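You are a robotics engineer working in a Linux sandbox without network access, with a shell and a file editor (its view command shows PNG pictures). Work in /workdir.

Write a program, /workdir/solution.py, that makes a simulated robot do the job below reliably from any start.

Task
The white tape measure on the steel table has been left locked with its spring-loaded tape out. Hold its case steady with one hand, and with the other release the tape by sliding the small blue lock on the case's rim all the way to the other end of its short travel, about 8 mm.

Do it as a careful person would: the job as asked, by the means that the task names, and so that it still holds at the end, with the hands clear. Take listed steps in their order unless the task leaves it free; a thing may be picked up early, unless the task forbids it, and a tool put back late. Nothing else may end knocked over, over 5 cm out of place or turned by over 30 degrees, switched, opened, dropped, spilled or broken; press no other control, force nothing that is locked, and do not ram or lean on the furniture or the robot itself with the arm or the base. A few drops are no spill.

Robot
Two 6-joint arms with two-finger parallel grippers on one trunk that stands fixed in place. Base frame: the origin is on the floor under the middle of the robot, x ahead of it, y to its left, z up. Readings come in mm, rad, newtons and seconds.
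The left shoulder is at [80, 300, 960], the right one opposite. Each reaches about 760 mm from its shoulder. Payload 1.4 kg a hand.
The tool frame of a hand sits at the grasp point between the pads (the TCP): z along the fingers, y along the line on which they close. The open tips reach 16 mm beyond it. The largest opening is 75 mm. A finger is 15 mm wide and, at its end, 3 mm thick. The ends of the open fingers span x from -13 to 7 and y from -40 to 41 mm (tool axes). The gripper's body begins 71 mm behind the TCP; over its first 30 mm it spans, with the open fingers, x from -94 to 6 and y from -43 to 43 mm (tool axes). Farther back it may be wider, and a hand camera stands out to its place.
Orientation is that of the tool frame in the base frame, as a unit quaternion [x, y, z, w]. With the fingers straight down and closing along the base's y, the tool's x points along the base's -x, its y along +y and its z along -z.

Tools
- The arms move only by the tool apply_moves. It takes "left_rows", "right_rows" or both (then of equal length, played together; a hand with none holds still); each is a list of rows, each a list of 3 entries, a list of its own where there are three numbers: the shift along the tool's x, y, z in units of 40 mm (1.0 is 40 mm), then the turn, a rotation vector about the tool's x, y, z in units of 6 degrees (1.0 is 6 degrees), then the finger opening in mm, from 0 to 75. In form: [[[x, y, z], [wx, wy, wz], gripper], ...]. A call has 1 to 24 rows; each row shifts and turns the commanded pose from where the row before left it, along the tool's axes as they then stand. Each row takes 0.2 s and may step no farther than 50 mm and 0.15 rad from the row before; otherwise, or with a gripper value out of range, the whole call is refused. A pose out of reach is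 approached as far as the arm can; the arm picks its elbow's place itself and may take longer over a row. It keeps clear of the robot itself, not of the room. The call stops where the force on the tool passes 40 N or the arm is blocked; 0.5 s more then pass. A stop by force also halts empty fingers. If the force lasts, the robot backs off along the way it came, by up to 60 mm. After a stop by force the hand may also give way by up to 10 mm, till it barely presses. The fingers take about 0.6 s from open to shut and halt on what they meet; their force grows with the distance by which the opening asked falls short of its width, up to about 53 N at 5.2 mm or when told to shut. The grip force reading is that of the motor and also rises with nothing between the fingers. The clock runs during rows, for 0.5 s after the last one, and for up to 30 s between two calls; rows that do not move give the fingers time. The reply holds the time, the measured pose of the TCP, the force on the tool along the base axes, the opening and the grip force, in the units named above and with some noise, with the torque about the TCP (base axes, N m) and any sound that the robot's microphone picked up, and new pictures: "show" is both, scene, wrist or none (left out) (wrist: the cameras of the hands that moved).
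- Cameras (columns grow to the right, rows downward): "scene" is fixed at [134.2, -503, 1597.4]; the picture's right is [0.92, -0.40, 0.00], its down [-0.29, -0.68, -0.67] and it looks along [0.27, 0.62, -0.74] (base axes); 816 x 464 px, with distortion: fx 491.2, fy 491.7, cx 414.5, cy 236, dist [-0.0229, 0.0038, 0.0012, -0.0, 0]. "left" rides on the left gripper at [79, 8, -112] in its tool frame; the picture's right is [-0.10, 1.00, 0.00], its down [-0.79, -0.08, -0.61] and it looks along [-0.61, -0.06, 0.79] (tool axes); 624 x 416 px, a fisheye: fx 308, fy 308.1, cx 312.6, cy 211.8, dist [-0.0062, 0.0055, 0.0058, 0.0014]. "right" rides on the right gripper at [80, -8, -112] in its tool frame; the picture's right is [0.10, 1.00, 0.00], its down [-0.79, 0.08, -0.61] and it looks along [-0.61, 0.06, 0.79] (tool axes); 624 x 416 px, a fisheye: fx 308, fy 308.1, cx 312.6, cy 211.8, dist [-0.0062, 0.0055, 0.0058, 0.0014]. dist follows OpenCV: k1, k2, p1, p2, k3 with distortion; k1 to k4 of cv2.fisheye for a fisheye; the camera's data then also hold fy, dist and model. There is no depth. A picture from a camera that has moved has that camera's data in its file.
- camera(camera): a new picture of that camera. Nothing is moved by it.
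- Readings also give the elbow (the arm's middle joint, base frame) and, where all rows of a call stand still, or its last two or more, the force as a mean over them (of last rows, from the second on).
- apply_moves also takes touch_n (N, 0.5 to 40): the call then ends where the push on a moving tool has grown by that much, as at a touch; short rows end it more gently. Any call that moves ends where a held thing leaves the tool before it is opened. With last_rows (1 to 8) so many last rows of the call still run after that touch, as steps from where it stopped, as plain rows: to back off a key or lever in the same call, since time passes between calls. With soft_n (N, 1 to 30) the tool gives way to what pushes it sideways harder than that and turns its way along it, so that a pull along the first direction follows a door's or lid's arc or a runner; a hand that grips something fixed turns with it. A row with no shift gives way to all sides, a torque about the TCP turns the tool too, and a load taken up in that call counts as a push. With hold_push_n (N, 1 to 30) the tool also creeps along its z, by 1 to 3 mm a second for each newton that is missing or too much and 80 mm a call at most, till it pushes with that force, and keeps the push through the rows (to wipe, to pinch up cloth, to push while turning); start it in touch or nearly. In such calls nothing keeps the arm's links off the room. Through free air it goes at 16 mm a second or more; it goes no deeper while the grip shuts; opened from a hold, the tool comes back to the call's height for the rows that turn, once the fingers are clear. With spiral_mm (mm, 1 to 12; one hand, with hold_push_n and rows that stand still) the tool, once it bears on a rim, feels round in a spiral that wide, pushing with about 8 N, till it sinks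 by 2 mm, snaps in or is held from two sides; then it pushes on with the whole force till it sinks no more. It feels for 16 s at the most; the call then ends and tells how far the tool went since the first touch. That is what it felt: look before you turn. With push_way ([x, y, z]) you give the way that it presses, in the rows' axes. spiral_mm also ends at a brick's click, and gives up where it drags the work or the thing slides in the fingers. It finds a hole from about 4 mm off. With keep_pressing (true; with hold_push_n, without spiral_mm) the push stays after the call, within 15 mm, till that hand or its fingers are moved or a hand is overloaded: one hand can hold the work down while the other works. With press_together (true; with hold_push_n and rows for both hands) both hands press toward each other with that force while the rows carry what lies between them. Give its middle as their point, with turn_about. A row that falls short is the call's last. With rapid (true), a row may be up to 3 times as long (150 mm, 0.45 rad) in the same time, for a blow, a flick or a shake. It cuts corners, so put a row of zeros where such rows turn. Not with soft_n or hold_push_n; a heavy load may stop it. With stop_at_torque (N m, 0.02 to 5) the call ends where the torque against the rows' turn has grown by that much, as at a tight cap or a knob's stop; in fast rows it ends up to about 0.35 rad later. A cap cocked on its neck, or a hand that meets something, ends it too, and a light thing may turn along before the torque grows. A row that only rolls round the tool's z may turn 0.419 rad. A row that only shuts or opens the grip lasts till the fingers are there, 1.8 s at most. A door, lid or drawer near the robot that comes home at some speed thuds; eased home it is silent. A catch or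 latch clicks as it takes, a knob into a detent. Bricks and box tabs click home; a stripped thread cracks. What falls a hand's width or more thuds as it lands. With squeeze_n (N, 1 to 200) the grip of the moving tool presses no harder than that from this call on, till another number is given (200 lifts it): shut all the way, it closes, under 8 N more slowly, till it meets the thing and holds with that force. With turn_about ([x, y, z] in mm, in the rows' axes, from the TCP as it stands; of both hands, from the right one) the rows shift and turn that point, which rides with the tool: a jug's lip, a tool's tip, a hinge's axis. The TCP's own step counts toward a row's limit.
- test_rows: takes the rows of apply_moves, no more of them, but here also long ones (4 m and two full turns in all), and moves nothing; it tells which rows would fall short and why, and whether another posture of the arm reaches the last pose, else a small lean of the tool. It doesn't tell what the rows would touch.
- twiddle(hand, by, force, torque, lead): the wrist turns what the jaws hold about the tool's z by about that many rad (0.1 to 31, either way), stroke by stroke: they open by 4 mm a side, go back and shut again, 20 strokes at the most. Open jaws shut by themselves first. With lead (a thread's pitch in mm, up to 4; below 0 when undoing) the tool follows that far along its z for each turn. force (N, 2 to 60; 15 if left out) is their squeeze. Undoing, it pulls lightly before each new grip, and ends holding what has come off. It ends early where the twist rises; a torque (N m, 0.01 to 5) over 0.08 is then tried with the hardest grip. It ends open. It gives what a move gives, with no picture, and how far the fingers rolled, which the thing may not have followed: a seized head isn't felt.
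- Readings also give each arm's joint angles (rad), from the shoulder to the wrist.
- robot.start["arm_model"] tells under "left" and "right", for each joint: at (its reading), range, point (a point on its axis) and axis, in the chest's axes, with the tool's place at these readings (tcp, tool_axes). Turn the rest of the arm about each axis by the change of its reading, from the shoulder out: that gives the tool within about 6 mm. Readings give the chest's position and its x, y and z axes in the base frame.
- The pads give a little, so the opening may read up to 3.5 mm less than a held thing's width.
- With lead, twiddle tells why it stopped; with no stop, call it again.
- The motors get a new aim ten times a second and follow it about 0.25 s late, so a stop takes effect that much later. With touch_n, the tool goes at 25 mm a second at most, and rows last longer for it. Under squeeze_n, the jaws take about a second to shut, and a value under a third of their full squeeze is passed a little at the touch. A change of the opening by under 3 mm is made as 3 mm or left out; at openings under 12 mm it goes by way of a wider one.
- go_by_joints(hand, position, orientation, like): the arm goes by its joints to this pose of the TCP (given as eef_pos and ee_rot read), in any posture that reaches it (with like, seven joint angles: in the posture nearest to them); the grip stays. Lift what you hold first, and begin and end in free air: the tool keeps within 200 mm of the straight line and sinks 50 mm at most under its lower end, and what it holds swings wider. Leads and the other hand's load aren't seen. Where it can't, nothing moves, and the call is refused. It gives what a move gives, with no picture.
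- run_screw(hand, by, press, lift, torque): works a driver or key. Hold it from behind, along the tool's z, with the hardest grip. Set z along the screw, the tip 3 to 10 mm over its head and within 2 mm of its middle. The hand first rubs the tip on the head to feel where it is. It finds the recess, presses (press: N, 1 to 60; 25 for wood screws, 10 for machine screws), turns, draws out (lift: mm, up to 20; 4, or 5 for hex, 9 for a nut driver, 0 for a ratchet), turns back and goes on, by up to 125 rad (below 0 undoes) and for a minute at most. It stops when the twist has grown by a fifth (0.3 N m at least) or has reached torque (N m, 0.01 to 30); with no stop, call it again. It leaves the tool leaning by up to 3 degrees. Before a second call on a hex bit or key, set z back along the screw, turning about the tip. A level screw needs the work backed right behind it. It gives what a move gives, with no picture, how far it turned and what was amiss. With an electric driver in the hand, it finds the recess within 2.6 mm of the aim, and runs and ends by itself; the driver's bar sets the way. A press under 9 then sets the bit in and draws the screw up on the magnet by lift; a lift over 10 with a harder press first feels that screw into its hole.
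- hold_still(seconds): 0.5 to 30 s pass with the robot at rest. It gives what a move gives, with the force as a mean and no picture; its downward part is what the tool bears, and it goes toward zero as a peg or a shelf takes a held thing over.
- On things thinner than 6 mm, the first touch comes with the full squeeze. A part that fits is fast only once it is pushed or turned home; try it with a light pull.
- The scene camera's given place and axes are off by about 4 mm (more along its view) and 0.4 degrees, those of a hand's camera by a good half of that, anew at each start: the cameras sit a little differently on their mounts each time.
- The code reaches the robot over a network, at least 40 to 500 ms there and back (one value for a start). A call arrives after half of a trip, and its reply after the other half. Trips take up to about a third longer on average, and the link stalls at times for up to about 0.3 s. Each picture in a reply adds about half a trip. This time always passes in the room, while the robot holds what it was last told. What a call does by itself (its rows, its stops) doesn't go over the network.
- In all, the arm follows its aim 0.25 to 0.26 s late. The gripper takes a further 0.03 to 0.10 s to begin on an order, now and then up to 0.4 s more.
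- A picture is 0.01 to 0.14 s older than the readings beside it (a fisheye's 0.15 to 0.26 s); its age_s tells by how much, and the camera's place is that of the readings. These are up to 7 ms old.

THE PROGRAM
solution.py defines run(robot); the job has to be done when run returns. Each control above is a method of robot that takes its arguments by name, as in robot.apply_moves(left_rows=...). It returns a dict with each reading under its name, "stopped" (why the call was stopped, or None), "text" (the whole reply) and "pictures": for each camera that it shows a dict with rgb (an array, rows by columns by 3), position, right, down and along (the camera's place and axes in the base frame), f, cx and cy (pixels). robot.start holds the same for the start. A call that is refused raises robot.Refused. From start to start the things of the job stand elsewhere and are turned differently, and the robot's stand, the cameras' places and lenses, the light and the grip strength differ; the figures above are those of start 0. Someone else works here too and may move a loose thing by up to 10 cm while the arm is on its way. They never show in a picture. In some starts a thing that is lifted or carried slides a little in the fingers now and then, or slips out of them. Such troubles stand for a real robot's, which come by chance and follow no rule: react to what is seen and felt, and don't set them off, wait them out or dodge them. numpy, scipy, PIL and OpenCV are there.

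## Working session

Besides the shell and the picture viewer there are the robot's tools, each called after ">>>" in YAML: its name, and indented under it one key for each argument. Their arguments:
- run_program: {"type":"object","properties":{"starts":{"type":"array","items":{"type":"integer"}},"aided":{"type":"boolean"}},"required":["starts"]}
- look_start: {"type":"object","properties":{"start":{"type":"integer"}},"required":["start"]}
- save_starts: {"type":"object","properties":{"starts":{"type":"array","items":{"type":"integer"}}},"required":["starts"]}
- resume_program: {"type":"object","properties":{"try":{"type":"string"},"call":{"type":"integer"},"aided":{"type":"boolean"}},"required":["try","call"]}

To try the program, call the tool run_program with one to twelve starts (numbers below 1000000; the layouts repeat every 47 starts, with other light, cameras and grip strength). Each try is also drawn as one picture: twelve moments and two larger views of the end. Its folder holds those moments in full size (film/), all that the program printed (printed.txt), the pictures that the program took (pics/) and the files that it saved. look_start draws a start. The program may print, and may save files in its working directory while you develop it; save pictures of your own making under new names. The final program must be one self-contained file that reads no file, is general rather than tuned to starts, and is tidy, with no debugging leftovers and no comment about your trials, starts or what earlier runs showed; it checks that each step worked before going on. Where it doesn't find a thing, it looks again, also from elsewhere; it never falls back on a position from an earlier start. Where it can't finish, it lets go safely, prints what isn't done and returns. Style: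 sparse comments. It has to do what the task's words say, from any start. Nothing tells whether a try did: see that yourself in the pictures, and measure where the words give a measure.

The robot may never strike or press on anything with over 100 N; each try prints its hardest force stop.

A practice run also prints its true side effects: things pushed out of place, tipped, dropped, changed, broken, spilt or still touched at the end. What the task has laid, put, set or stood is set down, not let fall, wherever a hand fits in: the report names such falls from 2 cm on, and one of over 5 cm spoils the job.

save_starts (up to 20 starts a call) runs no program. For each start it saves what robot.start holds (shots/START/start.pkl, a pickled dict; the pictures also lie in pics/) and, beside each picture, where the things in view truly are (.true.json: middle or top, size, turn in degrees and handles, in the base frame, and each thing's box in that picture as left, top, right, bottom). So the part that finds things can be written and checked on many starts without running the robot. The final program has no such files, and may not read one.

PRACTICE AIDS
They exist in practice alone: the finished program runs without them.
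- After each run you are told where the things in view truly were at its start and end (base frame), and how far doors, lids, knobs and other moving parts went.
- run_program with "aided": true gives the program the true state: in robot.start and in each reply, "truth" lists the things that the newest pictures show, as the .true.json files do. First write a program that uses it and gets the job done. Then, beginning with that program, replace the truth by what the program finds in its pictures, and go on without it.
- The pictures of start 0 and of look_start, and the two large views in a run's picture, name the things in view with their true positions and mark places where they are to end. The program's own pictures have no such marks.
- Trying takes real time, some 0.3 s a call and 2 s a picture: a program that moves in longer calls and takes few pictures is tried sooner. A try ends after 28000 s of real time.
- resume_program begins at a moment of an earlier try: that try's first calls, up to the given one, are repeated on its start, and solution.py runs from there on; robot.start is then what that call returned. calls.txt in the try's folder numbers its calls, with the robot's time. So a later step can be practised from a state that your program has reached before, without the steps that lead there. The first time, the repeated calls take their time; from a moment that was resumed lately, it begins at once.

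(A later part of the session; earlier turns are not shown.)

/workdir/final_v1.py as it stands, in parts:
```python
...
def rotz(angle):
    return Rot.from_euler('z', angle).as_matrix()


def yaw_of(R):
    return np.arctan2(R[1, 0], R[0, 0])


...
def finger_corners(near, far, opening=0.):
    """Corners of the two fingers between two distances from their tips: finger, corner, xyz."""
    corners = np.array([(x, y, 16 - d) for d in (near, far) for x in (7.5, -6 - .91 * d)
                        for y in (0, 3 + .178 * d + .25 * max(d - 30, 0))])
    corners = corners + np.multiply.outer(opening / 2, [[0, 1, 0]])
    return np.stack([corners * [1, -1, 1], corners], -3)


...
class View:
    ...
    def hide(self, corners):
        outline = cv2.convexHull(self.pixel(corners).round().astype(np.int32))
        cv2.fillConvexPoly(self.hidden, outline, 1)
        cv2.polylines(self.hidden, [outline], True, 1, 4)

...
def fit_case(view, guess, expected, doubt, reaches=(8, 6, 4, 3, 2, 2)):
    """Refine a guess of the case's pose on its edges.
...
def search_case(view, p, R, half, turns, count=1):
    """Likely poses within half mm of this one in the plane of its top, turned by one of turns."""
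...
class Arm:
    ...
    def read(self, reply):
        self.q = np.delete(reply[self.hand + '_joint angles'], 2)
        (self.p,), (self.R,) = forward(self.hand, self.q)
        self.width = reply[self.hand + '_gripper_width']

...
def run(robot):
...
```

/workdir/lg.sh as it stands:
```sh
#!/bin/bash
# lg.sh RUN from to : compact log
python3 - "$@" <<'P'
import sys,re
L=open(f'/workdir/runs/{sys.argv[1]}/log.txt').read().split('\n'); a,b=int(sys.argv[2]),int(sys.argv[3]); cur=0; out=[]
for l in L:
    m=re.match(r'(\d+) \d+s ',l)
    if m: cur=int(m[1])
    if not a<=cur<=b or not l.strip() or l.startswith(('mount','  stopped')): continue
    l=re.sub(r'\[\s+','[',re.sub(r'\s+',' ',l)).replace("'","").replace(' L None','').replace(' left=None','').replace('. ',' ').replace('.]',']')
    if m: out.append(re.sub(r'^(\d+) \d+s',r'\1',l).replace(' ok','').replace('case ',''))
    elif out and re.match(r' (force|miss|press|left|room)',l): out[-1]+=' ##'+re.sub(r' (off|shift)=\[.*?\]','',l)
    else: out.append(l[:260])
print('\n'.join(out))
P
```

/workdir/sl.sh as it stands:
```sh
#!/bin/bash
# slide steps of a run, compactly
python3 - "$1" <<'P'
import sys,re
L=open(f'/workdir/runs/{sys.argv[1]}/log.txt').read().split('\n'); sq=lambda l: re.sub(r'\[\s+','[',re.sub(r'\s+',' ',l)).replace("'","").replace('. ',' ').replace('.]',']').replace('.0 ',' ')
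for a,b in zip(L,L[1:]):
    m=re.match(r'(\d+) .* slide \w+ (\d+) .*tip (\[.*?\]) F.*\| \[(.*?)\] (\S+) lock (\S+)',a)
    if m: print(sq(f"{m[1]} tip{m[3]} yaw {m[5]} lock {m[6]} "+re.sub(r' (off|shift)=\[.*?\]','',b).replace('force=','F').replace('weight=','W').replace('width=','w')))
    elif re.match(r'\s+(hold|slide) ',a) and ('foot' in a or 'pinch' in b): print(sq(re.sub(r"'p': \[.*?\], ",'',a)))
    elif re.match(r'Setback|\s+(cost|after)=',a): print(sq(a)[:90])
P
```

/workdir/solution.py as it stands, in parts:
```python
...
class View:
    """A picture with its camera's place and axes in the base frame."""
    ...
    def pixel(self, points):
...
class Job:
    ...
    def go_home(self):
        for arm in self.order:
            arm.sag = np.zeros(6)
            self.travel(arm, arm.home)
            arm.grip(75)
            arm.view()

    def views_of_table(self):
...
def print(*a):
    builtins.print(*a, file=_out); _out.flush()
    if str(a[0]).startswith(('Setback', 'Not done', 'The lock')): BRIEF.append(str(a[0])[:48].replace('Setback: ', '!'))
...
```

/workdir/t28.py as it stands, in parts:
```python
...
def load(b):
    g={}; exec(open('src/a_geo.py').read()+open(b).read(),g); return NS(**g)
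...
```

```bash
cd /workdir; ./lg.sh 032_start235 0 100; echo; ./lg.sh 032_start241 0 24; ./sl.sh 032_start241
```

```text
 cost=3.6
0 l first_look 106 60 [501 166.4 892.9] -62.0 tilt [-5.3 0.1] tip [-98.1 -4.5 105.6] F [-2 -5 -2] | [493.0, 166.0] 120.0 lock 8.0
1 l first_look 80 59 [499 164.1 889.7] -62.2 tilt [-3.6 0.5] tip [20.9 59.3 69.2] F [-4 -7 -2] | [493.0, 166.0] 120.0 lock 8.0
2 r first_look 93 57 [491.9 178.7 900.1] -58.9 tilt [-2.5 -2 ] tip [-18.9 -67.2 111.6] F [1 -4 -1] | [493.0, 166.0] 120.0 lock 8.0
3 r first_look 104 57 [495.3 173 897.9] -59.2 tilt [-2.8 -2 ] tip [2 10.5 95.8] F [0 -8 -1] | [493.0, 166.0] 120.0 lock 8.0
 cost=3.0
 hold right {cost: 2.67, p: [2.05, -3.37, 34.47], q: [0.72, 0.89, 1.01, 0.48, 1.42, 1.49], foot: [-6.0, -3.0, 16.0], point: [4.0, 6.0, 20.0], opening: 0.0} z [-0.27 0.6 -0.76] x [-0.94 -0.33 0.07]
 slide left {cost: 0.04, p: [9.46, 47.73, 9.95], q: [0.07, 0.91, 0.9, 1.11, 1.16, 0.57], opening: 37.83} z [0.41 -0.09 -0.91] x [-0.04 -1 0.08]
4 r hold 95 52 [491.8 175.8 896.6] -58.7 tilt [-2.1 -2.2] tip [0.8 11 94.1] F [2 -8 -1] | [493.0, 166.0] 120.0 lock 8.0
5 r hold 71 37 [489.7 175.4 896.3] -58.6 tilt [-2.2 -2.1] tip [-1.3 10.9 49.5] F [2 -8 0] | [493.0, 166.0] 120.0 lock 8.0
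6 r hold 73 39 [488.9 175.9 896.7] -58.9 tilt [-2.6 -1.6] tip [-1.9 6.7 32.5] F [-0 0 1] | [493.0, 166.0] 120.0 lock 8.0
7 r hold 61 22 [490.4 173.4 895 ] -58.8 tilt [-2.2 -1.8] tip [-8.2 4.7 22.3] F [-0 -0 4] | [493.0, 166.0] 120.0 lock 8.0 ## press=4.0 miss=[-5.9 -1.5 -0 ] lag=39.7
8 r hold 58 21 [490.2 172.5 893 ] -58.7 tilt [-2 -1.7] tip [-8.1 4.7 22.2] F [0 -4 5] | [493.0, 166.0] 120.0 lock 8.0 ## press=7.2 miss=[-5.8 -1.5 -0.2] lag=71.3
9 r hold 56 20 [490.3 172.4 892.9] -58.6 tilt [-1.9 -1.6] tip [-8.1 4.8 22.1] F [-1 2 8] | [493.0, 166.0] 120.0 lock 8.0 ## press=7.3 miss=[-5.8 -1.4 -0.3] lag=73.8
10 l pinch 51 38 [499.4 164 889.2] -62.1 tilt [-4.1 0.8] tip [22 55.9 64.5] F [2 5 3] | [493.0, 166.0] 120.0 lock 8.0
 slide left {cost: 0.04, p: [8.96, 47.88, 9.69], q: [0.05, 0.88, 0.98, 1.04, 1.1, 0.56], opening: 37.98} z [0.46 -0.1 -0.88] x [-0.05 -1 0.09]
11 l pinch FAIL 61 36 [500.8 168.7 885.7] -60.4 tilt [-5 -4.4] tip [21.7 55 60.1] F [4 6 0] | [493.0, 166.0] 120.0 lock 8.0
Setback: the tape measure isnt where it was.
 cost=3.0
12 l first_look FAIL 0 0 [418.8 263.8 885 ] 34.1 tilt [0 0] tip [12.2 45.3 99.2] F [4 -0 1] | [493.0, 166.0] 120.0 lock 8.0
Setback: the tape measure isnt where it was.
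 cost=3.6
13 l first_look 100 58 [501.4 167.1 891.8] -62.0 tilt [-5.4 0.2] tip [-107.1 0.8 116.8] F [-1 -6 -3] | [493.0, 166.0] 120.0 lock 8.0
14 l first_look 76 59 [500.1 163.4 887.8] -62.4 tilt [-5.2 0.7] tip [20.2 59.4 68.3] F [-3 -6 -2] | [493.0, 166.0] 120.0 lock 8.0
15 r first_look 94 56 [491.5 178.5 901.3] -59.1 tilt [-2.7 -1.6] tip [-18.7 -66.6 111.7] F [1 -2 0] | [493.0, 166.0] 120.0 lock 8.0
16 r first_look 114 58 [495 172.5 896.2] -59.2 tilt [-2.5 -1.8] tip [2.9 9.8 98.3] F [2 -9 -1] | [493.0, 166.0] 120.0 lock 8.0
 cost=2.8
 hold right {cost: 2.68, p: [2.05, -3.45, 34.42], q: [0.72, 0.89, 1.02, 0.47, 1.42, 1.49], foot: [-6.0, -3.0, 16.0], point: [4.0, 6.0, 20.0], opening: 0.0} z [-0.27 0.6 -0.75] x [-0.94 -0.33 0.07]
 slide left {cost: -0.07, p: [9.46, 47.73, 9.95], q: [0.07, 0.88, 0.96, 1.06, 1.16, 0.57], opening: 37.83} z [0.41 -0.09 -0.91] x [-0.04 -1 0.08]
17 r hold 91 53 [492.3 175.5 896.7] -59.2 tilt [-2.6 -1.7] tip [1.6 9.9 93.7] F [2 -14 -2] | [493.0, 166.0] 120.0 lock 8.0
18 r hold 70 37 [492.5 174 897 ] -59.1 tilt [-2.7 -1.8] tip [-5.7 7.8 47.9] F [-2 7 1] | [493.0, 166.0] 120.0 lock 8.0
19 r hold 74 42 [491.2 173.1 895.8] -59.2 tilt [-2.6 -1.5] tip [-1.4 8 30.8] F [-0 -0 0] | [493.0, 166.0] 120.0 lock 8.0
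20 r hold 56 26 [490.4 173.6 895.1] -59.1 tilt [-2.3 -1.6] tip [-3 5.6 22.5] F [0 -1 4] | [493.0, 166.0] 120.0 lock 8.0 ## press=4.0 miss=[-0.7 -0.6 0.1] lag=38.8
21 r hold 61 28 [489.8 173.4 893.2] -58.9 tilt [-2.1 -1.4] tip [-2.9 5.7 22.1] F [1 -2 8] | [493.0, 166.0] 120.0 lock 8.0 ## press=7.4 miss=[-0.6 -0.5 -0.2] lag=71.7
22 r hold 60 26 [490.5 172.7 892.7] -59.0 tilt [-2.1 -1.4] tip [-2.9 5.6 22.2] F [-0 -1 8] | [493.0, 166.0] 120.0 lock 8.0 ## press=7.3 miss=[-0.7 -0.6 -0.1] lag=71.2
23 l pinch FAIL 58 35 [501.2 165.4 885.5] -61.0 tilt [-5.4 -4.2] tip [23.4 57.8 65.5] F [2 2 1] | [493.0, 166.0] 120.0 lock 8.0
Setback: the tape measure isnt where it was.
Not done: the lock isnt known to be at its stop; it may have 8 mm to go.

 cost=4.3
0 l first_look 156 60 [619.7 -58.7 877.9] 3.3 tilt [2.2 -0.4] tip [-32 54 117.8] F [-5 3 -1] | [627.0, -58.0] 6.0 lock 8.0
1 l first_look 137 59 [624.1 -53.8 882.4] 3.5 tilt [2.5 -0.3] tip [11.2 39.5 62.4] F [-7 3 -2] L 7.25 | [627.0, -58.0] 6.0 lock 8.0
2 r first_look 173 60 [633.2 -48.4 904.7] 4.5 tilt [-4.3 -1.5] tip [-45.5 -54.5 107.3] F [-5 -1 1] | [627.0, -58.0] 6.0 lock 8.0
3 r first_look 147 49 [627.1 -43.2 905.6] 4.5 tilt [-4.1 -2.4] tip [-3 12.1 93 ] F [-4 -1 1] L 9.5 | [627.0, -58.0] 6.0 lock 8.0
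 cost=3.4
 hold right {cost: 0.71, p: [-30.06, 15.97, 33.99], q: [0.29, 0.81, 1.14, 0.46, 1.17, 1.15], foot: [-6.0, -3.0, 16.0], point: [-20.0, 18.0, 20.0], opening: 0.0} z [0.46 0.49 -0.74] x [-0.71 0.71 0.02]
 slide left {cost: 2.05, p: [9.27, 53.42, 9.15], q: [0.34, 1.07, 0.84, 0.64, 1.25, 1.95], opening: 37.97} z [0.4 -0.51 -0.77] x [-0.23 -0.86 0.45]
4 r hold 135 36 [628 -43.4 903.7] 4.5 tilt [-4.2 -2.5] tip [-18.9 26.5 93.4] F [-7 -1 -1] L 9.0 | [627.0, -58.0] 6.0 lock 8.0
5 r hold 120 22 [626.2 -45.1 903.4] 4.2 tilt [-4.2 -2.2] tip [-17.7 25.4 47.5] F [7 1 1] L 9.75 | [627.0, -58.0] 6.0 lock 8.0
6 r hold 97 13 [624.6 -44.8 903.1] 4.2 tilt [-4.3 -2.3] tip [-20.9 23.6 29.8] F [-4 -2 1] | [627.0, -58.0] 6.0 lock 8.0
7 r hold 81 0 [624.3 -46.6 901.3] 3.9 tilt [-4.3 -1.7] tip [-23.1 25.1 22 ] F [-2 -0 3] | [627.0, -58.0] 6.0 lock 8.0 ## press=4.0 miss=[-0.4 1.4 -0.2] lag=30.1
8 r hold 85 0 [624.1 -47.4 899 ] 3.6 tilt [-4 -1.4] tip [-23.1 24.9 21.6] F [4 1 8] | [627.0, -58.0] 6.0 lock 8.0 ## press=8.9 miss=[-0.4 1.2 -0.6] lag=71.0
9 r hold 84 0 [623.9 -47.6 898.1] 3.7 tilt [-3.9 -1.4] tip [-23.2 24.9 21.8] F [-2 -0 8] | [627.0, -58.0] 6.0 lock 8.0 ## press=8.8 miss=[-0.6 1.2 -0.4] lag=72.2
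10 l pinch 83 36 [621.8 -56.5 882.1] 3.3 tilt [1.5 -0.3] tip [20.7 46.4 68.5] F [-7 4 -1] L 9.5 | [627.0, -58.0] 6.0 lock 8.0
 slide left {cost: 2.22, p: [9.74, 53.72, 9.09], q: [0.34, 1.08, 0.82, 0.65, 1.21, 1.95], opening: 37.86} z [0.36 -0.53 -0.77] x [-0.23 -0.85 0.48]
11 l pinch 84 36 [623.7 -53.5 881.2] 3.8 tilt [1.9 -0.1] tip [15.7 41.1 68.5] F [-13 5 -3] L 9.5 | [627.0, -58.0] 6.0 lock 8.0
12 l pinch 97 36 [622.3 -57.1 883.2] 3.4 tilt [2.1 0.3] tip [10.1 62.7 35 ] F [2 -1 1] L 8.0 | [627.0, -58.0] 6.0 lock 8.0
13 l pinch 102 37 [623.5 -56.6 884 ] 3.5 tilt [2.4 0.5] tip [9.2 60.3 10.3] F [-4 3 0] L 7.75 | [627.0, -58.0] 6.0 lock 8.0
14 l pinch 86 35 [625.1 -56.1 883.5] 3.7 tilt [2.2 0.4] tip [11.6 46.5 -5.2] F [-8 4 -0] L 8.25 | [627.0, -58.0] 6.0 lock 8.0
15 l pinch 80 33 [625.3 -56 884.1] 3.9 tilt [2.1 0.4] tip [15 44.2 -6 ] F [-6 3 -1] L 8.0 | [627.0, -58.0] 6.0 lock 8.0
16 l pinch 85 36 [625 -56 884.4] 4.3 tilt [2 0.3] tip [15.1 45.8 -4 ] F [-7 4 -0] L 8.0 | [627.0, -58.0] 7.0 lock 8.0
17 l pinch 85 36 [624.8 -55.7 883.8] 4.1 tilt [2.1 0.2] tip [15.6 45.7 -0.9] F [-4 3 2] L 8.5 | [627.0, -58.0] 6.0 lock 8.0 ## miss=[0.2 0.5 2.3] width=25.9 expected=27.9
 > stopped in row 1 (left hand): the held thing left the tool; the commanded pose is now the measured one
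Setback: the left arm was held up: stopped in row 1 (left hand): the held thing left the tool; the commanded pose is now the measured one.
18 l see_lock 167 60 [622.9 -63.1 877.5] -5.4 tilt [2.3 0.1] tip [-47.2 124.4 118.8] F [-5 1 -2] L 8.0 | [631.0, -64.0] -3.0 lock 8.0
 cost=5.4
19 l first_look 169 59 [625.5 -62.2 874.3] -5.8 tilt [2.6 -0.6] tip [-56.1 22.8 127.6] F [-4 3 -1] L 9.0 | [631.0, -64.0] -3.0 lock 8.0
20 l first_look 160 59 [629 -58.9 879.2] -5.6 tilt [2.8 -0.2] tip [16.1 39.7 60.6] F [-7 2 -1] L 10.0 | [631.0, -64.0] -3.0 lock 8.0
21 r first_look 202 59 [636.2 -55.2 897.1] -4.0 tilt [-3.9 -0.6] tip [-20.1 -76.1 110.1] F [-13 -1 -3] | [631.0, -64.0] -3.0 lock 8.0
22 r first_look 165 59 [631.5 -53.1 902.3] -4.2 tilt [-4 -1.4] tip [-16.8 -14.4 74.5] F [9 2 0] | [631.0, -64.0] -3.0 lock 8.0
 cost=4.5
 hold right {cost: 1.85, p: [-27.75, -13.16, 33.78], q: [0.18, 0.95, 0.96, 0.59, 0.87, 1.04], foot: [-6.0, -3.0, 16.0], point: [-20.0, -6.0, 20.0], opening: 0.0} z [0.24 0.72 -0.65] x [-0.87 0.46 0.19]
 slide left {cost: 2.09, p: [9.29, 49.68, 7.89], q: [0.42, 1.08, 0.78, 0.62, 1.54, 1.83], opening: 37.94} z [0.6 -0.22 -0.77] x [-0.14 -0.98 0.17]
23 r hold 151 50 [632 -51.6 900 ] -4.1 tilt [-3.9 -1.5] tip [-20.3 -3.2 86.6] F [-8 -2 -1] | [631.0, -64.0] -3.0 lock 8.0
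24 r hold 155 52 [630 -53.4 898.3] -4.2 tilt [-3.7 -1.2] tip [-21.9 -3.8 44.2] F [-5 -2 -1] | [631.0, -64.0] -3.0 lock 8.0
 cost=4.3
 cost=3.4
 hold right {cost: 0.71, q: [0.29, 0.81, 1.14, 0.46, 1.17, 1.15], foot: [-6.0, -3.0, 16.0], point: [-20.0, 18.0, 20.0], opening: 0.0} z [0.46 0.49 -0.74] x [-0.71 0.71 0.02]
Setback: the left arm was held up: stopped in row 1 (left hand): the held thing left the t
 cost=5.4
 cost=4.5
 hold right {cost: 1.85, q: [0.18, 0.95, 0.96, 0.59, 0.87, 1.04], foot: [-6.0, -3.0, 16.0], point: [-20.0, -6.0, 20.0], opening: 0.0} z [0.24 0.72 -0.65] x [-0.87 0.46 0.19]
40 tip[19.5 46.8 -7.1] yaw -3 lock 8 F2 gone=0 lag=14.7 w28.9 W0 inward=0.0
41 tip[19.5 46.8 -7.1] yaw -3 lock 7.9 F3 gone=0.1 lag=20.8 w28.9 W0 inward=0.0
42 tip[19.4 46.8 -7.1] yaw -3 lock 7.9 F4 gone=0.2 lag=27.5 w28.9 W0 inward=0.0
43 tip[19.2 46.8 -7 ] yaw -3 lock 7.8 F5 gone=0.3 lag=56.2 w28.9 W2.5 inward=0.0
44 tip[19.1 46.8 -7 ] yaw -3 lock 7.6 F6 gone=0.4 lag=57.1 w28.9 W2.2 inward=0.0
45 tip[19 46.8 -7.1] yaw -3 lock 7.5 F7 gone=0.6 lag=57.6 w28.9 W1.5 inward=0.0
46 tip[15.9 46.8 -7 ] yaw -3 lock 4.5 F8 gone=3.6 lag=61 w28.9 W1.5 inward=0.0
47 tip[14.2 46.8 -7 ] yaw -3 lock 2.7 F8 gone=5.3 lag=61.7 w28.9 W1.5 inward=0.0
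48 tip[12.9 46.7 -7.1] yaw -3 lock 1.4 F8 gone=6.7 lag=62.6 w28.9 W1.5 inward=0.0
49 tip[11.4 46.8 -7 ] yaw -3 lock -0 F8 gone=8 lag=61.9 w28.9 W1.5 inward=0.0
50 tip[11.3 46.8 -7 ] yaw -3 lock -0 F8 gone=8 lag=62.7 w28.9 W1.5 inward=0.0
51 tip[11.3 46.7 -7 ] yaw -2 lock -0 F9 gone=8 lag=68.3 w28.9 W1.6 inward=0.0
```

```bash
cd /workdir; ls runs/031_start235/pics | grep scene.png; python3 - <<'EOF'
from PIL import Image
import json,numpy as np,glob
from solution import *
fs=sorted(glob.glob('runs/031_start235/pics/*_scene.png'))
im=Image.new('RGB',(500*3,500*2))
for i,f in enumerate(fs[:6]):
    j=json.load(open(f[:-3]+'json')); 
    if i==0: print(j)
    I=Image.open(f).convert('RGB')
    pic=dict(j); pic['rgb']=np.array(I)
    try: v=View(pic); c=v.pixel(np.array([493,166,890.]))
    except Exception as e: print(e); raise
    h=70
    im.paste(I.transform((500,500),Image.EXTENT,(c[0]-h,c[1]-h,c[0]+h,c[1]+h),Image.BICUBIC),(i%3*500,i//3*500))
im.save('view/sheet.png')
EOF
```

```text
000_scene.png
013_scene.png
082_scene.png
105_scene.png
174_scene.png
195_scene.png
```

View /workdir/view/sheet.png

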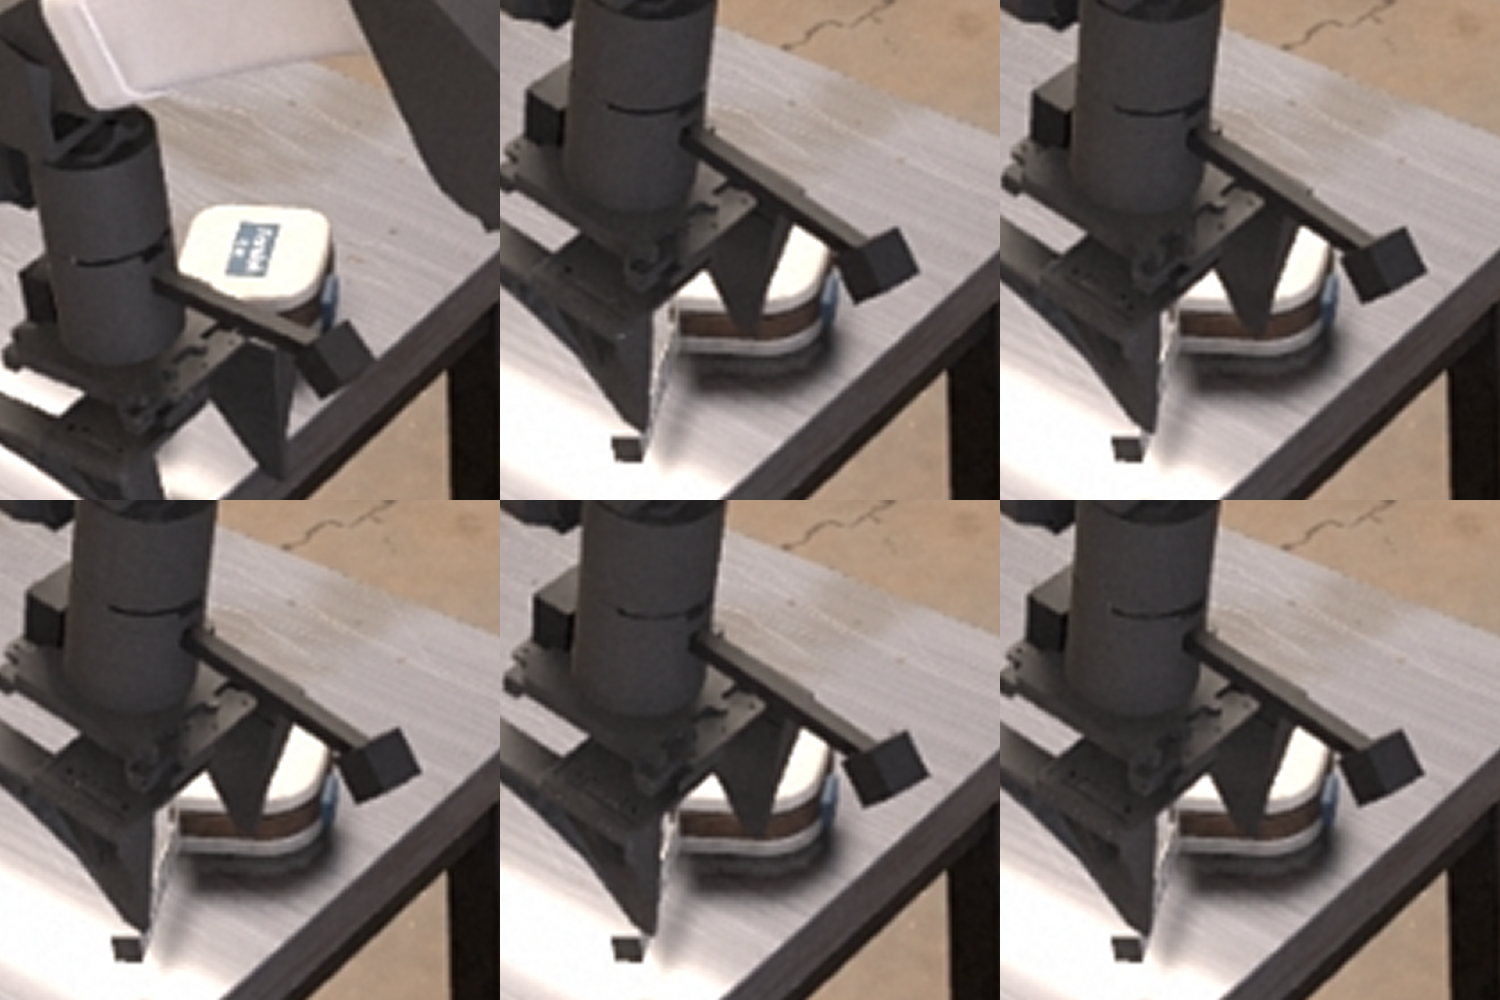

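```bash
cd /workdir; cat > t32.py <<'EOF'
import glob,json,re,os,pickle,sys
import numpy as np
from PIL import Image
from multiprocessing import Pool
import final_v1 as S
from types import SimpleNamespace
def truth(run):
    f=run+'/log.txt'
    if not os.path.exists(f): return None
    m=re.search(r'\| \[([-\d.]+), ([-\d.]+)\] ([-\d.]+)',open(f).read())
    return m and [float(x) for x in m.groups()]
def one(run):
    t=truth(run)
    fs=sorted(glob.glob(run+'/pics/*_scene.png'))
    if not t or len(fs)<2: return None
    f=fs[1]; pic=json.load(open(f[:-3]+'json')); pic['rgb']=np.array(Image.open(f).convert('RGB'))
    v=S.View(pic)
    middle, turns = np.array([560, 60, 885.]), np.radians(np.arange(0, 360, 6))
    g=S.search_case(v,middle,np.eye(3),350,turns)[0]
    fits=[S.fit_case(v,w,w.R,(.3,.3,10,.5),(3,2,2,1.5)) for w in [SimpleNamespace(p=g.p,R=g.R@S.rotz(a)) for a in (0,np.pi)]]
    fits.sort(key=lambda f:-f.edges); b=fits[0]
    return run[5:], round(float(g.score),2), b.edges, b.label, b.edges-fits[1].edges, round(float(np.hypot(*(b.p[:2]-t[:2])))), round((np.degrees(S.yaw_of(b.R))-t[2]+180)%360-180), np.round(v.eye).tolist()
if __name__=='__main__':
    runs={}
    for r in sorted(glob.glob('runs/*_start*')):
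        if truth(r) and len(glob.glob(r+'/pics/*_scene.png'))>1: runs[r.split('start')[1]]=r
    with Pool(os.cpu_count()) as p: out=[o for o in p.map(one,list(runs.values())) if o]
    for o in sorted(out,key=lambda o:o[4]): print(*o)
EOF
nproc; time OMP_NUM_THREADS=1 python3 t32.py
```

```text
2
025_start51 0.51 78 29 10 9 0 [168.0, 738.0, 1871.0]
026_start67 0.4 91 36 11 29 3 [-51.0, -1136.0, 1951.0]
032_start235 0.46 45 0 12 61 -178 [-141.0, 838.0, 1616.0]
030_start97 0.75 125 59 13 7 1 [192.0, 446.0, 1659.0]
027_start73 0.48 69 30 18 5 0 [268.0, -595.0, 1529.0]
026_start60 0.6 92 43 19 14 1 [88.0, -804.0, 1779.0]
027_start83 0.78 133 59 21 4 0 [294.0, 466.0, 1662.0]
030_start109 0.42 62 28 21 4 -1 [169.0, -472.0, 1643.0]
029_start82 0.78 154 56 23 9 0 [110.0, 484.0, 1552.0]
025_start46 0.8 153 59 24 5 0 [74.0, 1143.0, 2008.0]
030_start105 0.71 115 54 27 10 0 [190.0, 529.0, 1580.0]
030_start104 0.88 185 60 28 8 -1 [230.0, 418.0, 1674.0]
028_start91 0.85 168 60 31 3 -1 [48.0, -626.0, 1912.0]
028_start96 0.75 143 60 31 4 0 [251.0, 428.0, 1680.0]
029_start129 0.85 176 57 31 5 0 [277.0, -506.0, 1624.0]
027_start86 0.92 161 57 33 6 -1 [827.0, 246.0, 1673.0]
022_start5 0.58 147 56 34 4 0 [252.0, -527.0, 1600.0]
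025_start50 0.86 161 60 34 2 0 [778.0, 413.0, 1608.0]
026_start74 0.64 136 28 34 10 0 [-16.0, 700.0, 1748.0]
026_start55 0.81 162 56 35 9 0 [852.0, -544.0, 1416.0]
026_start61 0.73 155 57 35 7 0 [943.0, 32.0, 1585.0]
022_start18 0.88 156 59 36 7 0 [1066.0, 436.0, 1905.0]
025_start59 0.82 164 58 36 11 0 [26.0, -671.0, 1893.0]
020_start35 0.89 156 58 37 7 0 [1036.0, 274.0, 1596.0]
027_start81 0.75 162 57 37 19 1 [81.0, -762.0, 1800.0]
025_start56 0.89 181 59 38 4 -1 [208.0, -462.0, 1632.0]
026_start66 0.78 150 58 38 7 0 [78.0, 617.0, 1934.0]
027_start87 0.89 174 59 38 4 0 [615.0, 534.0, 1576.0]
019_start29 0.85 192 59 39 4 0 [165.0, -511.0, 1580.0]
027_start70 0.68 184 50 39 5 0 [243.0, -512.0, 1605.0]
018_start0 0.86 185 60 40 1 0 [134.0, -503.0, 1597.0]
026_start71 0.88 182 60 40 3 0 [803.0, 498.0, 1587.0]
027_start80 0.81 154 59 41 14 1 [224.0, -460.0, 1639.0]
022_start7 0.87 156 59 42 8 0 [1054.0, 251.0, 1606.0]
028_start65 0.92 177 59 42 4 0 [902.0, 266.0, 1640.0]
028_start99 0.84 185 58 42 7 0 [1160.0, 251.0, 1494.0]
025_start47 0.8 175 57 43 7 0 [269.0, -462.0, 1669.0]
025_start53 0.89 169 58 44 3 0 [964.0, 163.0, 1703.0]
025_start58 0.87 188 58 44 2 0 [699.0, -517.0, 1557.0]
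026_start69 0.77 189 58 45 4 1 [1024.0, 30.0, 1525.0]
028_start92 0.83 187 59 45 3 0 [216.0, 487.0, 1612.0]
022_start30 0.83 177 60 46 1 0 [326.0, -652.0, 1976.0]
029_start93 0.84 193 59 46 9 0 [1079.0, 373.0, 1504.0]
027_start78 0.85 187 60 47 13 0 [123.0, -458.0, 1616.0]
027_start79 0.84 185 58 47 5 0 [789.0, -449.0, 1538.0]
028_start101 0.88 159 57 47 2 0 [1086.0, 322.0, 1536.0]
028_start77 0.87 180 56 47 9 -1 [1142.0, 153.0, 1487.0]
029_start95 0.89 196 60 47 6 0 [339.0, 471.0, 1667.0]
025_start48 0.85 207 56 48 1 0 [256.0, 556.0, 1570.0]
028_start103 0.8 171 60 48 5 0 [1170.0, -88.0, 1493.0]
027_start85 0.85 171 59 49 3 0 [1028.0, 37.0, 1456.0]
030_start98 0.9 164 56 50 6 1 [983.0, -4.0, 1612.0]
022_start41 0.88 188 60 51 7 0 [884.0, -450.0, 1631.0]
025_start49 0.86 191 60 51 7 0 [1012.0, -300.0, 1526.0]
026_start63 0.78 199 59 51 7 0 [886.0, 536.0, 1433.0]
028_start90 0.86 201 59 52 3 0 [1158.0, -187.0, 1468.0]
032_start241 0.86 186 58 52 9 0 [1061.0, 410.0, 1488.0]
027_start84 0.82 172 57 53 3 0 [774.0, 584.0, 1423.0]
029_start88 0.83 176 60 53 5 0 [883.0, 621.0, 1447.0]
019_start2 0.72 194 60 54 9 0 [1110.0, -92.0, 1484.0]
025_start57 0.87 181 58 54 7 0 [176.0, -635.0, 1951.0]
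026_start64 0.88 205 60 56 2 0 [894.0, 431.0, 1527.0]
027_start89 0.85 205 60 56 8 0 [1074.0, 213.0, 1458.0]
029_start140 0.73 206 59 62 4 1 [1114.0, -386.0, 1451.0]
real	0m45.459s
user	1m26.933s
sys	0m2.417s
```

```bash
cd /workdir; cat > t33.py <<'EOF'
import glob,pickle,os
import numpy as np
from multiprocessing import Pool
import final_v1 as S
from types import SimpleNamespace as N
def one(run):
    out=[]
    try: L=pickle.load(open(run+'/log.pkl','rb'))
    except Exception: return out
    for i,e in enumerate(L):
        if e['tag']!='first_look' or not e['ok']: continue
        v=S.View(e['lens']); v.eye,v.axes=e['eye'],e['axes']
        for f in S.finger_corners(0,50,e['width']): v.hide(e['p']+f@e['R'].T)
        p,R=e['fit']
        d=60/np.array([12,12,8,7])
        a=S.fit_case(v,N(p=p,R=R),R,d); R2=R@S.rotz(np.pi)
        b=S.fit_case(v,N(p=p,R=R2),R2,d)
        out.append((run[5:],i,a.edges,b.edges,a.edges-b.edges,round(float(np.linalg.norm(v.eye-p)))))
    return out
if __name__=='__main__':
    runs=sorted(glob.glob('runs/02[5-9]_start*')+glob.glob('runs/03[02]_start*'))
    with Pool(2) as p: out=sum(p.map(one,runs),[])
    out.sort(key=lambda o:o[4]); print(len(out))
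    for o in out[:25]: print(*o)
    print(np.percentile([o[4] for o in out],[5,25,50,75,95]))
EOF
time OMP_NUM_THREADS=1 python3 t33.py; grep -n "note(" src/e_job.py; sed -n 55,85p src/e_job.py
```

```text
337
025_start55 1 116 179 -63 213
025_start55 20 130 193 -63 248
025_start55 0 115 176 -61 247
026_start67 0 118 178 -60 270
025_start55 21 131 189 -58 210
025_start55 22 125 171 -46 264
025_start55 2 125 168 -43 263
032_start235 0 104 145 -41 290
032_start235 3 99 138 -39 204
025_start55 23 108 145 -37 226
032_start235 2 91 127 -36 270
032_start235 13 102 135 -33 304
032_start235 15 97 129 -32 269
032_start235 16 114 144 -30 206
026_start67 1 78 104 -26 174
025_start55 3 107 130 -23 237
032_start235 14 74 92 -18 189
032_start235 1 79 94 -15 187
028_start99 14 102 102 0 248
027_start87 1 95 90 5 184
026_start64 0 111 97 14 249
028_start91 1 111 94 17 168
028_start77 1 91 73 18 180
026_start61 1 124 103 21 182
026_start74 1 117 96 21 163
[-15.6  37.   47.   54.   63.2]
108:            self.note(way=way, shift=arm.case.p - before.p, turn=np.degrees(angle_between(arm.case.R, before.R)))
117:        self.note(cost=cost)
125:            self.note(cost=cost)
128:            self.note(after=after)
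130:                self.note(nudge=pose)
157:            self.note(press=hold.force, miss=miss, lag=np.linalg.norm(arm.aim[0] - arm.p))
168:        self.note(slide=slide)
179:        self.note(miss=slider.on_case(TIP) - (p + slide.R @ TIP), width=slider.width, expected=slide.opening - 2 * PLAY)
195:        self.note(weight=weight, inward=-pull[1])
212:            self.note(force=force, gone=gone, off=off, shift=arm.case.p - before.p, lag=np.linalg.norm(arm.aim[0] - arm.p), width=arm.width)
271:            self.note(hold=hold, slide=slide)
            arm.sag = np.zeros(6)
            self.travel(arm, arm.home)
            arm.grip(75)
            arm.view()

    def views_of_table(self):
        if self.misses < 2:
            for _ in range(2):
                yield View(self.robot.camera(camera='scene')['pictures']['scene'])
        for inward in (.6, .15):
            for arm in self.order:
                self.travel(arm, np.array([inward, .2, 1.25, 1.1, np.pi / 2, 0]))
                view = arm.view()
                self.travel(arm, arm.home)
                yield view

    def survey(self):
        middle, turns = np.array([560, 60, TABLE_Z + HALF[2]]), np.radians(np.arange(0, 360, 6))
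        for view in self.views_of_table():
            guess = search_case(view, middle, np.eye(3), 350, turns)[0]
            if guess.score > .45:
                either_way = [SimpleNamespace(p=guess.p, R=guess.R @ rotz(turn)) for turn in (0, np.pi)]
                fits = [fit_case(view, way, way.R, (.3, .3, 10, .5), (3, 2, 2, 1.5)) for way in either_way]
                fit = max(fits, key=lambda f: f.edges)
                for arm in self.order:
                    arm.case = SimpleNamespace(p=fit.p, R=rotz(yaw_of(fit.R)))
                return
        raise Setback("the tape measure wasn't found")

    def first_look(self, pose):
        """Find the case from well off this pose and then from just over it, as the readings err with the posture."""
real	0m16.454s
user	0m28.892s
sys	0m1.605s
```

```bash
cd /workdir; cp final_v1.py solution.py; cat >> solution.py <<'EOF'

import pickle
def run(robot):
    job = Job(robot); job.go_home(); out = []
    for i, v in enumerate(job.views_of_table()):
        if i: out.append(dict(lens=v.lens, eye=v.eye, axes=v.axes, hidden=v.hidden))
    t = [x for x in robot.start['truth'] if x['name'].endswith('measure')]
    pickle.dump((out, t), open('views.pkl', 'wb'))
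EOF
python3 -c "import solution"
```

```text
(no output)
```

>>> run_program:
  starts: [141,188,146,148,159,161,171,176,182,183,187,150]
  aided: true

```text
start 141: the program ran to its end; ended at 39 s after 32 calls; force stops 0; side effects: none; picture: runs/033_start141/film.png
truly, at the start (base frame, mm): second tape measure middle [493.0, 166.0, 885.0], turned 120.0 degrees; second tape lock slider middle [450.0, 157.0, 885.0], slid to 8.0 (shut 0.0, open 8.0); second tape hook middle [467.0, 281.0, 885.0], slid to 90.5 (shut 0.0, open 275.0); second fourth tape length middle [498.0, 222.0, 885.0], slid to 35.5 (shut 0.0, open 220.0)
truly, at the end (base frame, mm): second tape measure middle [493.0, 166.0, 885.0], turned 120.0 degrees; second tape lock slider middle [450.0, 157.0, 885.0], slid to 8.0 (shut 0.0, open 8.0); second tape hook middle [467.0, 281.0, 885.0], slid to 90.5 (shut 0.0, open 275.0); second fourth tape length middle [498.0, 222.0, 885.0], slid to 35.5 (shut 0.0, open 220.0)
truly, parts that move: second tape lock slider slides from 0 (shut) to 8 (open) mm: 8 at the start, 8 to 8 on the way, 8 at the end; second tape hook slides from 0 (shut) to 275 (open) mm: 90.5 at the start, 90.5 to 90.5 on the way, 90.5 at the end; second fourth tape length slides from 0 (shut) to 220 (open) mm: 35.5 at the start, 35.5 to 35.5 on the way, 35.5 at the end

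start 188: the program ran to its end; ended at 36 s after 32 calls; force stops 0; side effects: none; picture: runs/033_start188/film.png
truly, at the start (base frame, mm): second tape measure middle [493.0, 166.0, 885.0], turned 120.0 degrees; second tape lock slider middle [450.0, 157.0, 885.0], slid to 8.0 (shut 0.0, open 8.0); second tape hook middle [467.0, 281.0, 885.0], slid to 90.5 (shut 0.0, open 275.0); second fourth tape length middle [498.0, 222.0, 885.0], slid to 35.5 (shut 0.0, open 220.0)
truly, at the end (base frame, mm): second tape measure middle [493.0, 166.0, 885.0], turned 120.0 degrees; second tape lock slider middle [450.0, 157.0, 885.0], slid to 8.0 (shut 0.0, open 8.0); second tape hook middle [467.0, 281.0, 885.0], slid to 90.5 (shut 0.0, open 275.0); second fourth tape length middle [498.0, 222.0, 885.0], slid to 35.5 (shut 0.0, open 220.0)
truly, parts that move: second tape lock slider slides from 0 (shut) to 8 (open) mm: 8 at the start, 8 to 8 on the way, 8 at the end; second tape hook slides from 0 (shut) to 275 (open) mm: 90.5 at the start, 90.5 to 90.5 on the way, 90.5 at the end; second fourth tape length slides from 0 (shut) to 220 (open) mm: 35.5 at the start, 35.5 to 35.5 on the way, 35.5 at the end

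start 146: the program ran to its end; ended at 38 s after 32 calls; force stops 0; side effects: none; picture: runs/033_start146/film.png
truly, at the start (base frame, mm): second tape measure middle [621.0, 244.0, 885.0], turned -149.0 degrees; second tape lock slider middle [631.0, 201.0, 885.0], slid to 8.0 (shut 0.0, open 8.0); second tape hook middle [507.0, 215.0, 885.0], slid to 90.5 (shut 0.0, open 275.0); second fourth tape length middle [564.0, 248.0, 885.0], slid to 35.5 (shut 0.0, open 220.0)
truly, at the end (base frame, mm): second tape measure middle [621.0, 244.0, 885.0], turned -149.0 degrees; second tape lock slider middle [631.0, 201.0, 885.0], slid to 8.0 (shut 0.0, open 8.0); second tape hook middle [507.0, 215.0, 885.0], slid to 90.5 (shut 0.0, open 275.0); second fourth tape length middle [564.0, 248.0, 885.0], slid to 35.5 (shut 0.0, open 220.0)
truly, parts that move: second tape lock slider slides from 0 (shut) to 8 (open) mm: 8 at the start, 8 to 8 on the way, 8 at the end; second tape hook slides from 0 (shut) to 275 (open) mm: 90.5 at the start, 90.5 to 90.5 on the way, 90.5 at the end; second fourth tape length slides from 0 (shut) to 220 (open) mm: 35.5 at the start, 35.5 to 35.5 on the way, 35.5 at the end

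start 148: the program ran to its end; ended at 49 s after 32 calls; force stops 0; side effects: none; picture: runs/033_start148/film.png
truly, at the start (base frame, mm): second tape measure middle [621.0, 186.0, 885.0], turned -67.0 degrees; second fourth tape length middle [609.0, 131.0, 885.0], slid to 35.5 (shut 0.0, open 220.0); second tape hook middle [632.0, 69.0, 885.0], slid to 90.5 (shut 0.0, open 275.0)
truly, at the end (base frame, mm): second tape measure middle [621.0, 186.0, 885.0], turned -67.0 degrees; second fourth tape length middle [609.0, 131.0, 885.0], slid to 35.5 (shut 0.0, open 220.0); second tape hook middle [632.0, 69.0, 885.0], slid to 90.5 (shut 0.0, open 275.0)
truly, parts that move: second fourth tape length slides from 0 (shut) to 220 (open) mm: 35.5 at the start, 35.5 to 35.5 on the way, 35.5 at the end; second tape hook slides from 0 (shut) to 275 (open) mm: 90.5 at the start, 90.5 to 90.5 on the way, 90.5 at the end

start 159: the program ran to its end; ended at 41 s after 32 calls; force stops 0; side effects: none; picture: runs/033_start159/film.png
truly, at the start (base frame, mm): second tape measure middle [564.0, 228.0, 885.0], turned 127.0 degrees; second tape lock slider middle [522.0, 214.0, 885.0], slid to 8.0 (shut 0.0, open 8.0); second tape hook middle [523.0, 338.0, 885.0], slid to 90.5 (shut 0.0, open 275.0); second fourth tape length middle [561.0, 285.0, 885.0], slid to 35.5 (shut 0.0, open 220.0)
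truly, at the end (base frame, mm): second tape measure middle [564.0, 228.0, 885.0], turned 127.0 degrees; second tape lock slider middle [522.0, 214.0, 885.0], slid to 8.0 (shut 0.0, open 8.0); second tape hook middle [523.0, 338.0, 885.0], slid to 90.5 (shut 0.0, open 275.0); second fourth tape length middle [561.0, 285.0, 885.0], slid to 35.5 (shut 0.0, open 220.0)
truly, parts that move: second tape lock slider slides from 0 (shut) to 8 (open) mm: 8 at the start, 8 to 8 on the way, 8 at the end; second tape hook slides from 0 (shut) to 275 (open) mm: 90.5 at the start, 90.5 to 90.5 on the way, 90.5 at the end; second fourth tape length slides from 0 (shut) to 220 (open) mm: 35.5 at the start, 35.5 to 35.5 on the way, 35.5 at the end

start 161: the program ran to its end; ended at 49 s after 32 calls; force stops 0; side effects: none; picture: runs/033_start161/film.png
truly, at the start (base frame, mm): second tape measure middle [609.0, 156.0, 885.0], turned 99.0 degrees; second tape lock slider middle [565.0, 163.0, 885.0], slid to 8.0 (shut 0.0, open 8.0); second tape hook middle [625.0, 273.0, 885.0], slid to 90.5 (shut 0.0, open 275.0); second fourth tape length middle [633.0, 207.0, 885.0], slid to 35.5 (shut 0.0, open 220.0)
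truly, at the end (base frame, mm): second tape measure middle [609.0, 156.0, 885.0], turned 99.0 degrees; second tape lock slider middle [565.0, 163.0, 885.0], slid to 8.0 (shut 0.0, open 8.0); second tape hook middle [625.0, 273.0, 885.0], slid to 90.5 (shut 0.0, open 275.0); second fourth tape length middle [633.0, 207.0, 885.0], slid to 35.5 (shut 0.0, open 220.0)
truly, parts that move: second tape lock slider slides from 0 (shut) to 8 (open) mm: 8 at the start, 8 to 8 on the way, 8 at the end; second tape hook slides from 0 (shut) to 275 (open) mm: 90.5 at the start, 90.5 to 90.5 on the way, 90.5 at the end; second fourth tape length slides from 0 (shut) to 220 (open) mm: 35.5 at the start, 35.5 to 35.5 on the way, 35.5 at the end

start 171: the program ran to its end; ended at 50 s after 32 calls; force stops 0; side effects: none; picture: runs/033_start171/film.png
truly, at the start (base frame, mm): second tape measure middle [584.0, 244.0, 885.0], turned -123.0 degrees; second tape lock slider middle [611.0, 209.0, 885.0], slid to 8.0 (shut 0.0, open 8.0); second fourth tape length middle [531.0, 223.0, 885.0], slid to 35.5 (shut 0.0, open 220.0); second tape hook middle [494.0, 168.0, 885.0], slid to 90.5 (shut 0.0, open 275.0)
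truly, at the end (base frame, mm): second tape measure middle [584.0, 244.0, 885.0], turned -123.0 degrees; second tape lock slider middle [611.0, 209.0, 885.0], slid to 8.0 (shut 0.0, open 8.0); second fourth tape length middle [531.0, 223.0, 885.0], slid to 35.5 (shut 0.0, open 220.0); second tape hook middle [494.0, 168.0, 885.0], slid to 90.5 (shut 0.0, open 275.0)
truly, parts that move: second tape lock slider slides from 0 (shut) to 8 (open) mm: 8 at the start, 8 to 8 on the way, 8 at the end; second fourth tape length slides from 0 (shut) to 220 (open) mm: 35.5 at the start, 35.5 to 35.5 on the way, 35.5 at the end; second tape hook slides from 0 (shut) to 275 (open) mm: 90.5 at the start, 90.5 to 90.5 on the way, 90.5 at the end

start 176: the program ran to its end; ended at 38 s after 32 calls; force stops 0; side effects: none; picture: runs/033_start176/film.png
truly, at the start (base frame, mm): second tape measure middle [611.0, -29.0, 885.0], turned -51.0 degrees; second tape lock slider middle [652.0, -13.0, 885.0], slid to 8.0 (shut 0.0, open 8.0); second tape hook middle [656.0, -138.0, 885.0], slid to 90.5 (shut 0.0, open 275.0); second fourth tape length middle [615.0, -86.0, 885.0], slid to 35.5 (shut 0.0, open 220.0)
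truly, at the end (base frame, mm): second tape measure middle [611.0, -29.0, 885.0], turned -51.0 degrees; second tape hook middle [656.0, -138.0, 885.0], slid to 90.5 (shut 0.0, open 275.0)
truly, parts that move: second tape lock slider slides from 0 (shut) to 8 (open) mm: 8 at the start, 8 to 8 on the way, 8 at the end; second tape hook slides from 0 (shut) to 275 (open) mm: 90.5 at the start, 90.5 to 90.5 on the way, 90.5 at the end; second fourth tape length slides from 0 (shut) to 220 (open) mm: 35.5 at the start, 35.5 to 35.5 on the way, 35.5 at the end

start 182: the program ran to its end; ended at 43 s after 32 calls; force stops 0; side effects: none; picture: runs/033_start182/film.png
truly, at the start (base frame, mm): second tape measure middle [637.0, 78.0, 885.0], turned -113.0 degrees; second tape lock slider middle [670.0, 49.0, 885.0], slid to 8.0 (shut 0.0, open 8.0); second fourth tape length middle [589.0, 48.0, 885.0], slid to 35.5 (shut 0.0, open 220.0); second tape hook middle [562.0, -13.0, 885.0], slid to 90.5 (shut 0.0, open 275.0)
truly, at the end (base frame, mm): second tape measure middle [637.0, 78.0, 885.0], turned -113.0 degrees; second tape lock slider middle [670.0, 49.0, 885.0], slid to 8.0 (shut 0.0, open 8.0); second fourth tape length middle [589.0, 48.0, 885.0], slid to 35.5 (shut 0.0, open 220.0); second tape hook middle [562.0, -13.0, 885.0], slid to 90.5 (shut 0.0, open 275.0)
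truly, parts that move: second tape lock slider slides from 0 (shut) to 8 (open) mm: 8 at the start, 8 to 8 on the way, 8 at the end; second fourth tape length slides from 0 (shut) to 220 (open) mm: 35.5 at the start, 35.5 to 35.5 on the way, 35.5 at the end; second tape hook slides from 0 (shut) to 275 (open) mm: 90.5 at the start, 90.5 to 90.5 on the way, 90.5 at the end

start 183: the program ran to its end; ended at 42 s after 32 calls; force stops 0; side effects: none; picture: runs/033_start183/film.png
truly, at the start (base frame, mm): second tape measure middle [548.0, 169.0, 885.0], turned 136.0 degrees; second tape lock slider middle [509.0, 148.0, 885.0], slid to 8.0 (shut 0.0, open 8.0); second tape hook middle [491.0, 272.0, 885.0], slid to 90.5 (shut 0.0, open 275.0); second fourth tape length middle [537.0, 225.0, 885.0], slid to 35.5 (shut 0.0, open 220.0)
truly, at the end (base frame, mm): second tape measure middle [548.0, 169.0, 885.0], turned 136.0 degrees; second tape lock slider middle [509.0, 148.0, 885.0], slid to 8.0 (shut 0.0, open 8.0); second tape hook middle [491.0, 272.0, 885.0], slid to 90.5 (shut 0.0, open 275.0); second fourth tape length middle [537.0, 225.0, 885.0], slid to 35.5 (shut 0.0, open 220.0)
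truly, parts that move: second tape lock slider slides from 0 (shut) to 8 (open) mm: 8 at the start, 8 to 8 on the way, 8 at the end; second tape hook slides from 0 (shut) to 275 (open) mm: 90.5 at the start, 90.5 to 90.5 on the way, 90.5 at the end; second fourth tape length slides from 0 (shut) to 220 (open) mm: 35.5 at the start, 35.5 to 35.5 on the way, 35.5 at the end

start 187: the program ran to its end; ended at 35 s after 32 calls; force stops 0; side effects: none; picture: runs/033_start187/film.png
truly, at the start (base frame, mm): second tape measure middle [651.0, -93.0, 885.0], turned 97.0 degrees; second tape lock slider middle [608.0, -84.0, 885.0], slid to 8.0 (shut 0.0, open 8.0); second fourth tape length middle [677.0, -43.0, 885.0], slid to 35.5 (shut 0.0, open 220.0); second tape hook middle [671.0, 23.0, 885.0], slid to 90.5 (shut 0.0, open 275.0)
truly, at the end (base frame, mm): second tape measure middle [651.0, -93.0, 885.0], turned 97.0 degrees; second tape lock slider middle [608.0, -84.0, 885.0], slid to 8.0 (shut 0.0, open 8.0); second fourth tape length middle [677.0, -43.0, 885.0], slid to 35.5 (shut 0.0, open 220.0); second tape hook middle [671.0, 23.0, 885.0], slid to 90.5 (shut 0.0, open 275.0)
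truly, parts that move: second tape lock slider slides from 0 (shut) to 8 (open) mm: 8 at the start, 8 to 8 on the way, 8 at the end; second fourth tape length slides from 0 (shut) to 220 (open) mm: 35.5 at the start, 35.5 to 35.5 on the way, 35.5 at the end; second tape hook slides from 0 (shut) to 275 (open) mm: 90.5 at the start, 90.5 to 90.5 on the way, 90.5 at the end

start 150: the program ran to its end; ended at 35 s after 32 calls; force stops 0; side effects: none; picture: runs/033_start150/film.png
truly, at the start (base frame, mm): second tape measure middle [609.0, 33.0, 885.0], turned -105.0 degrees; second tape lock slider middle [646.0, 8.0, 885.0], slid to 8.0 (shut 0.0, open 8.0); second tape hook middle [546.0, -67.0, 885.0], slid to 90.5 (shut 0.0, open 275.0); second fourth tape length middle [565.0, -3.0, 885.0], slid to 35.5 (shut 0.0, open 220.0)
truly, at the end (base frame, mm): second tape measure middle [609.0, 33.0, 885.0], turned -105.0 degrees; second tape lock slider middle [646.0, 8.0, 885.0], slid to 8.0 (shut 0.0, open 8.0); second tape hook middle [546.0, -67.0, 885.0], slid to 90.5 (shut 0.0, open 275.0); second fourth tape length middle [565.0, -3.0, 885.0], slid to 35.5 (shut 0.0, open 220.0)
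truly, parts that move: second tape lock slider slides from 0 (shut) to 8 (open) mm: 8 at the start, 8 to 8 on the way, 8 at the end; second tape hook slides from 0 (shut) to 275 (open) mm: 90.5 at the start, 90.5 to 90.5 on the way, 90.5 at the end; second fourth tape length slides from 0 (shut) to 220 (open) mm: 35.5 at the start, 35.5 to 35.5 on the way, 35.5 at the end
```

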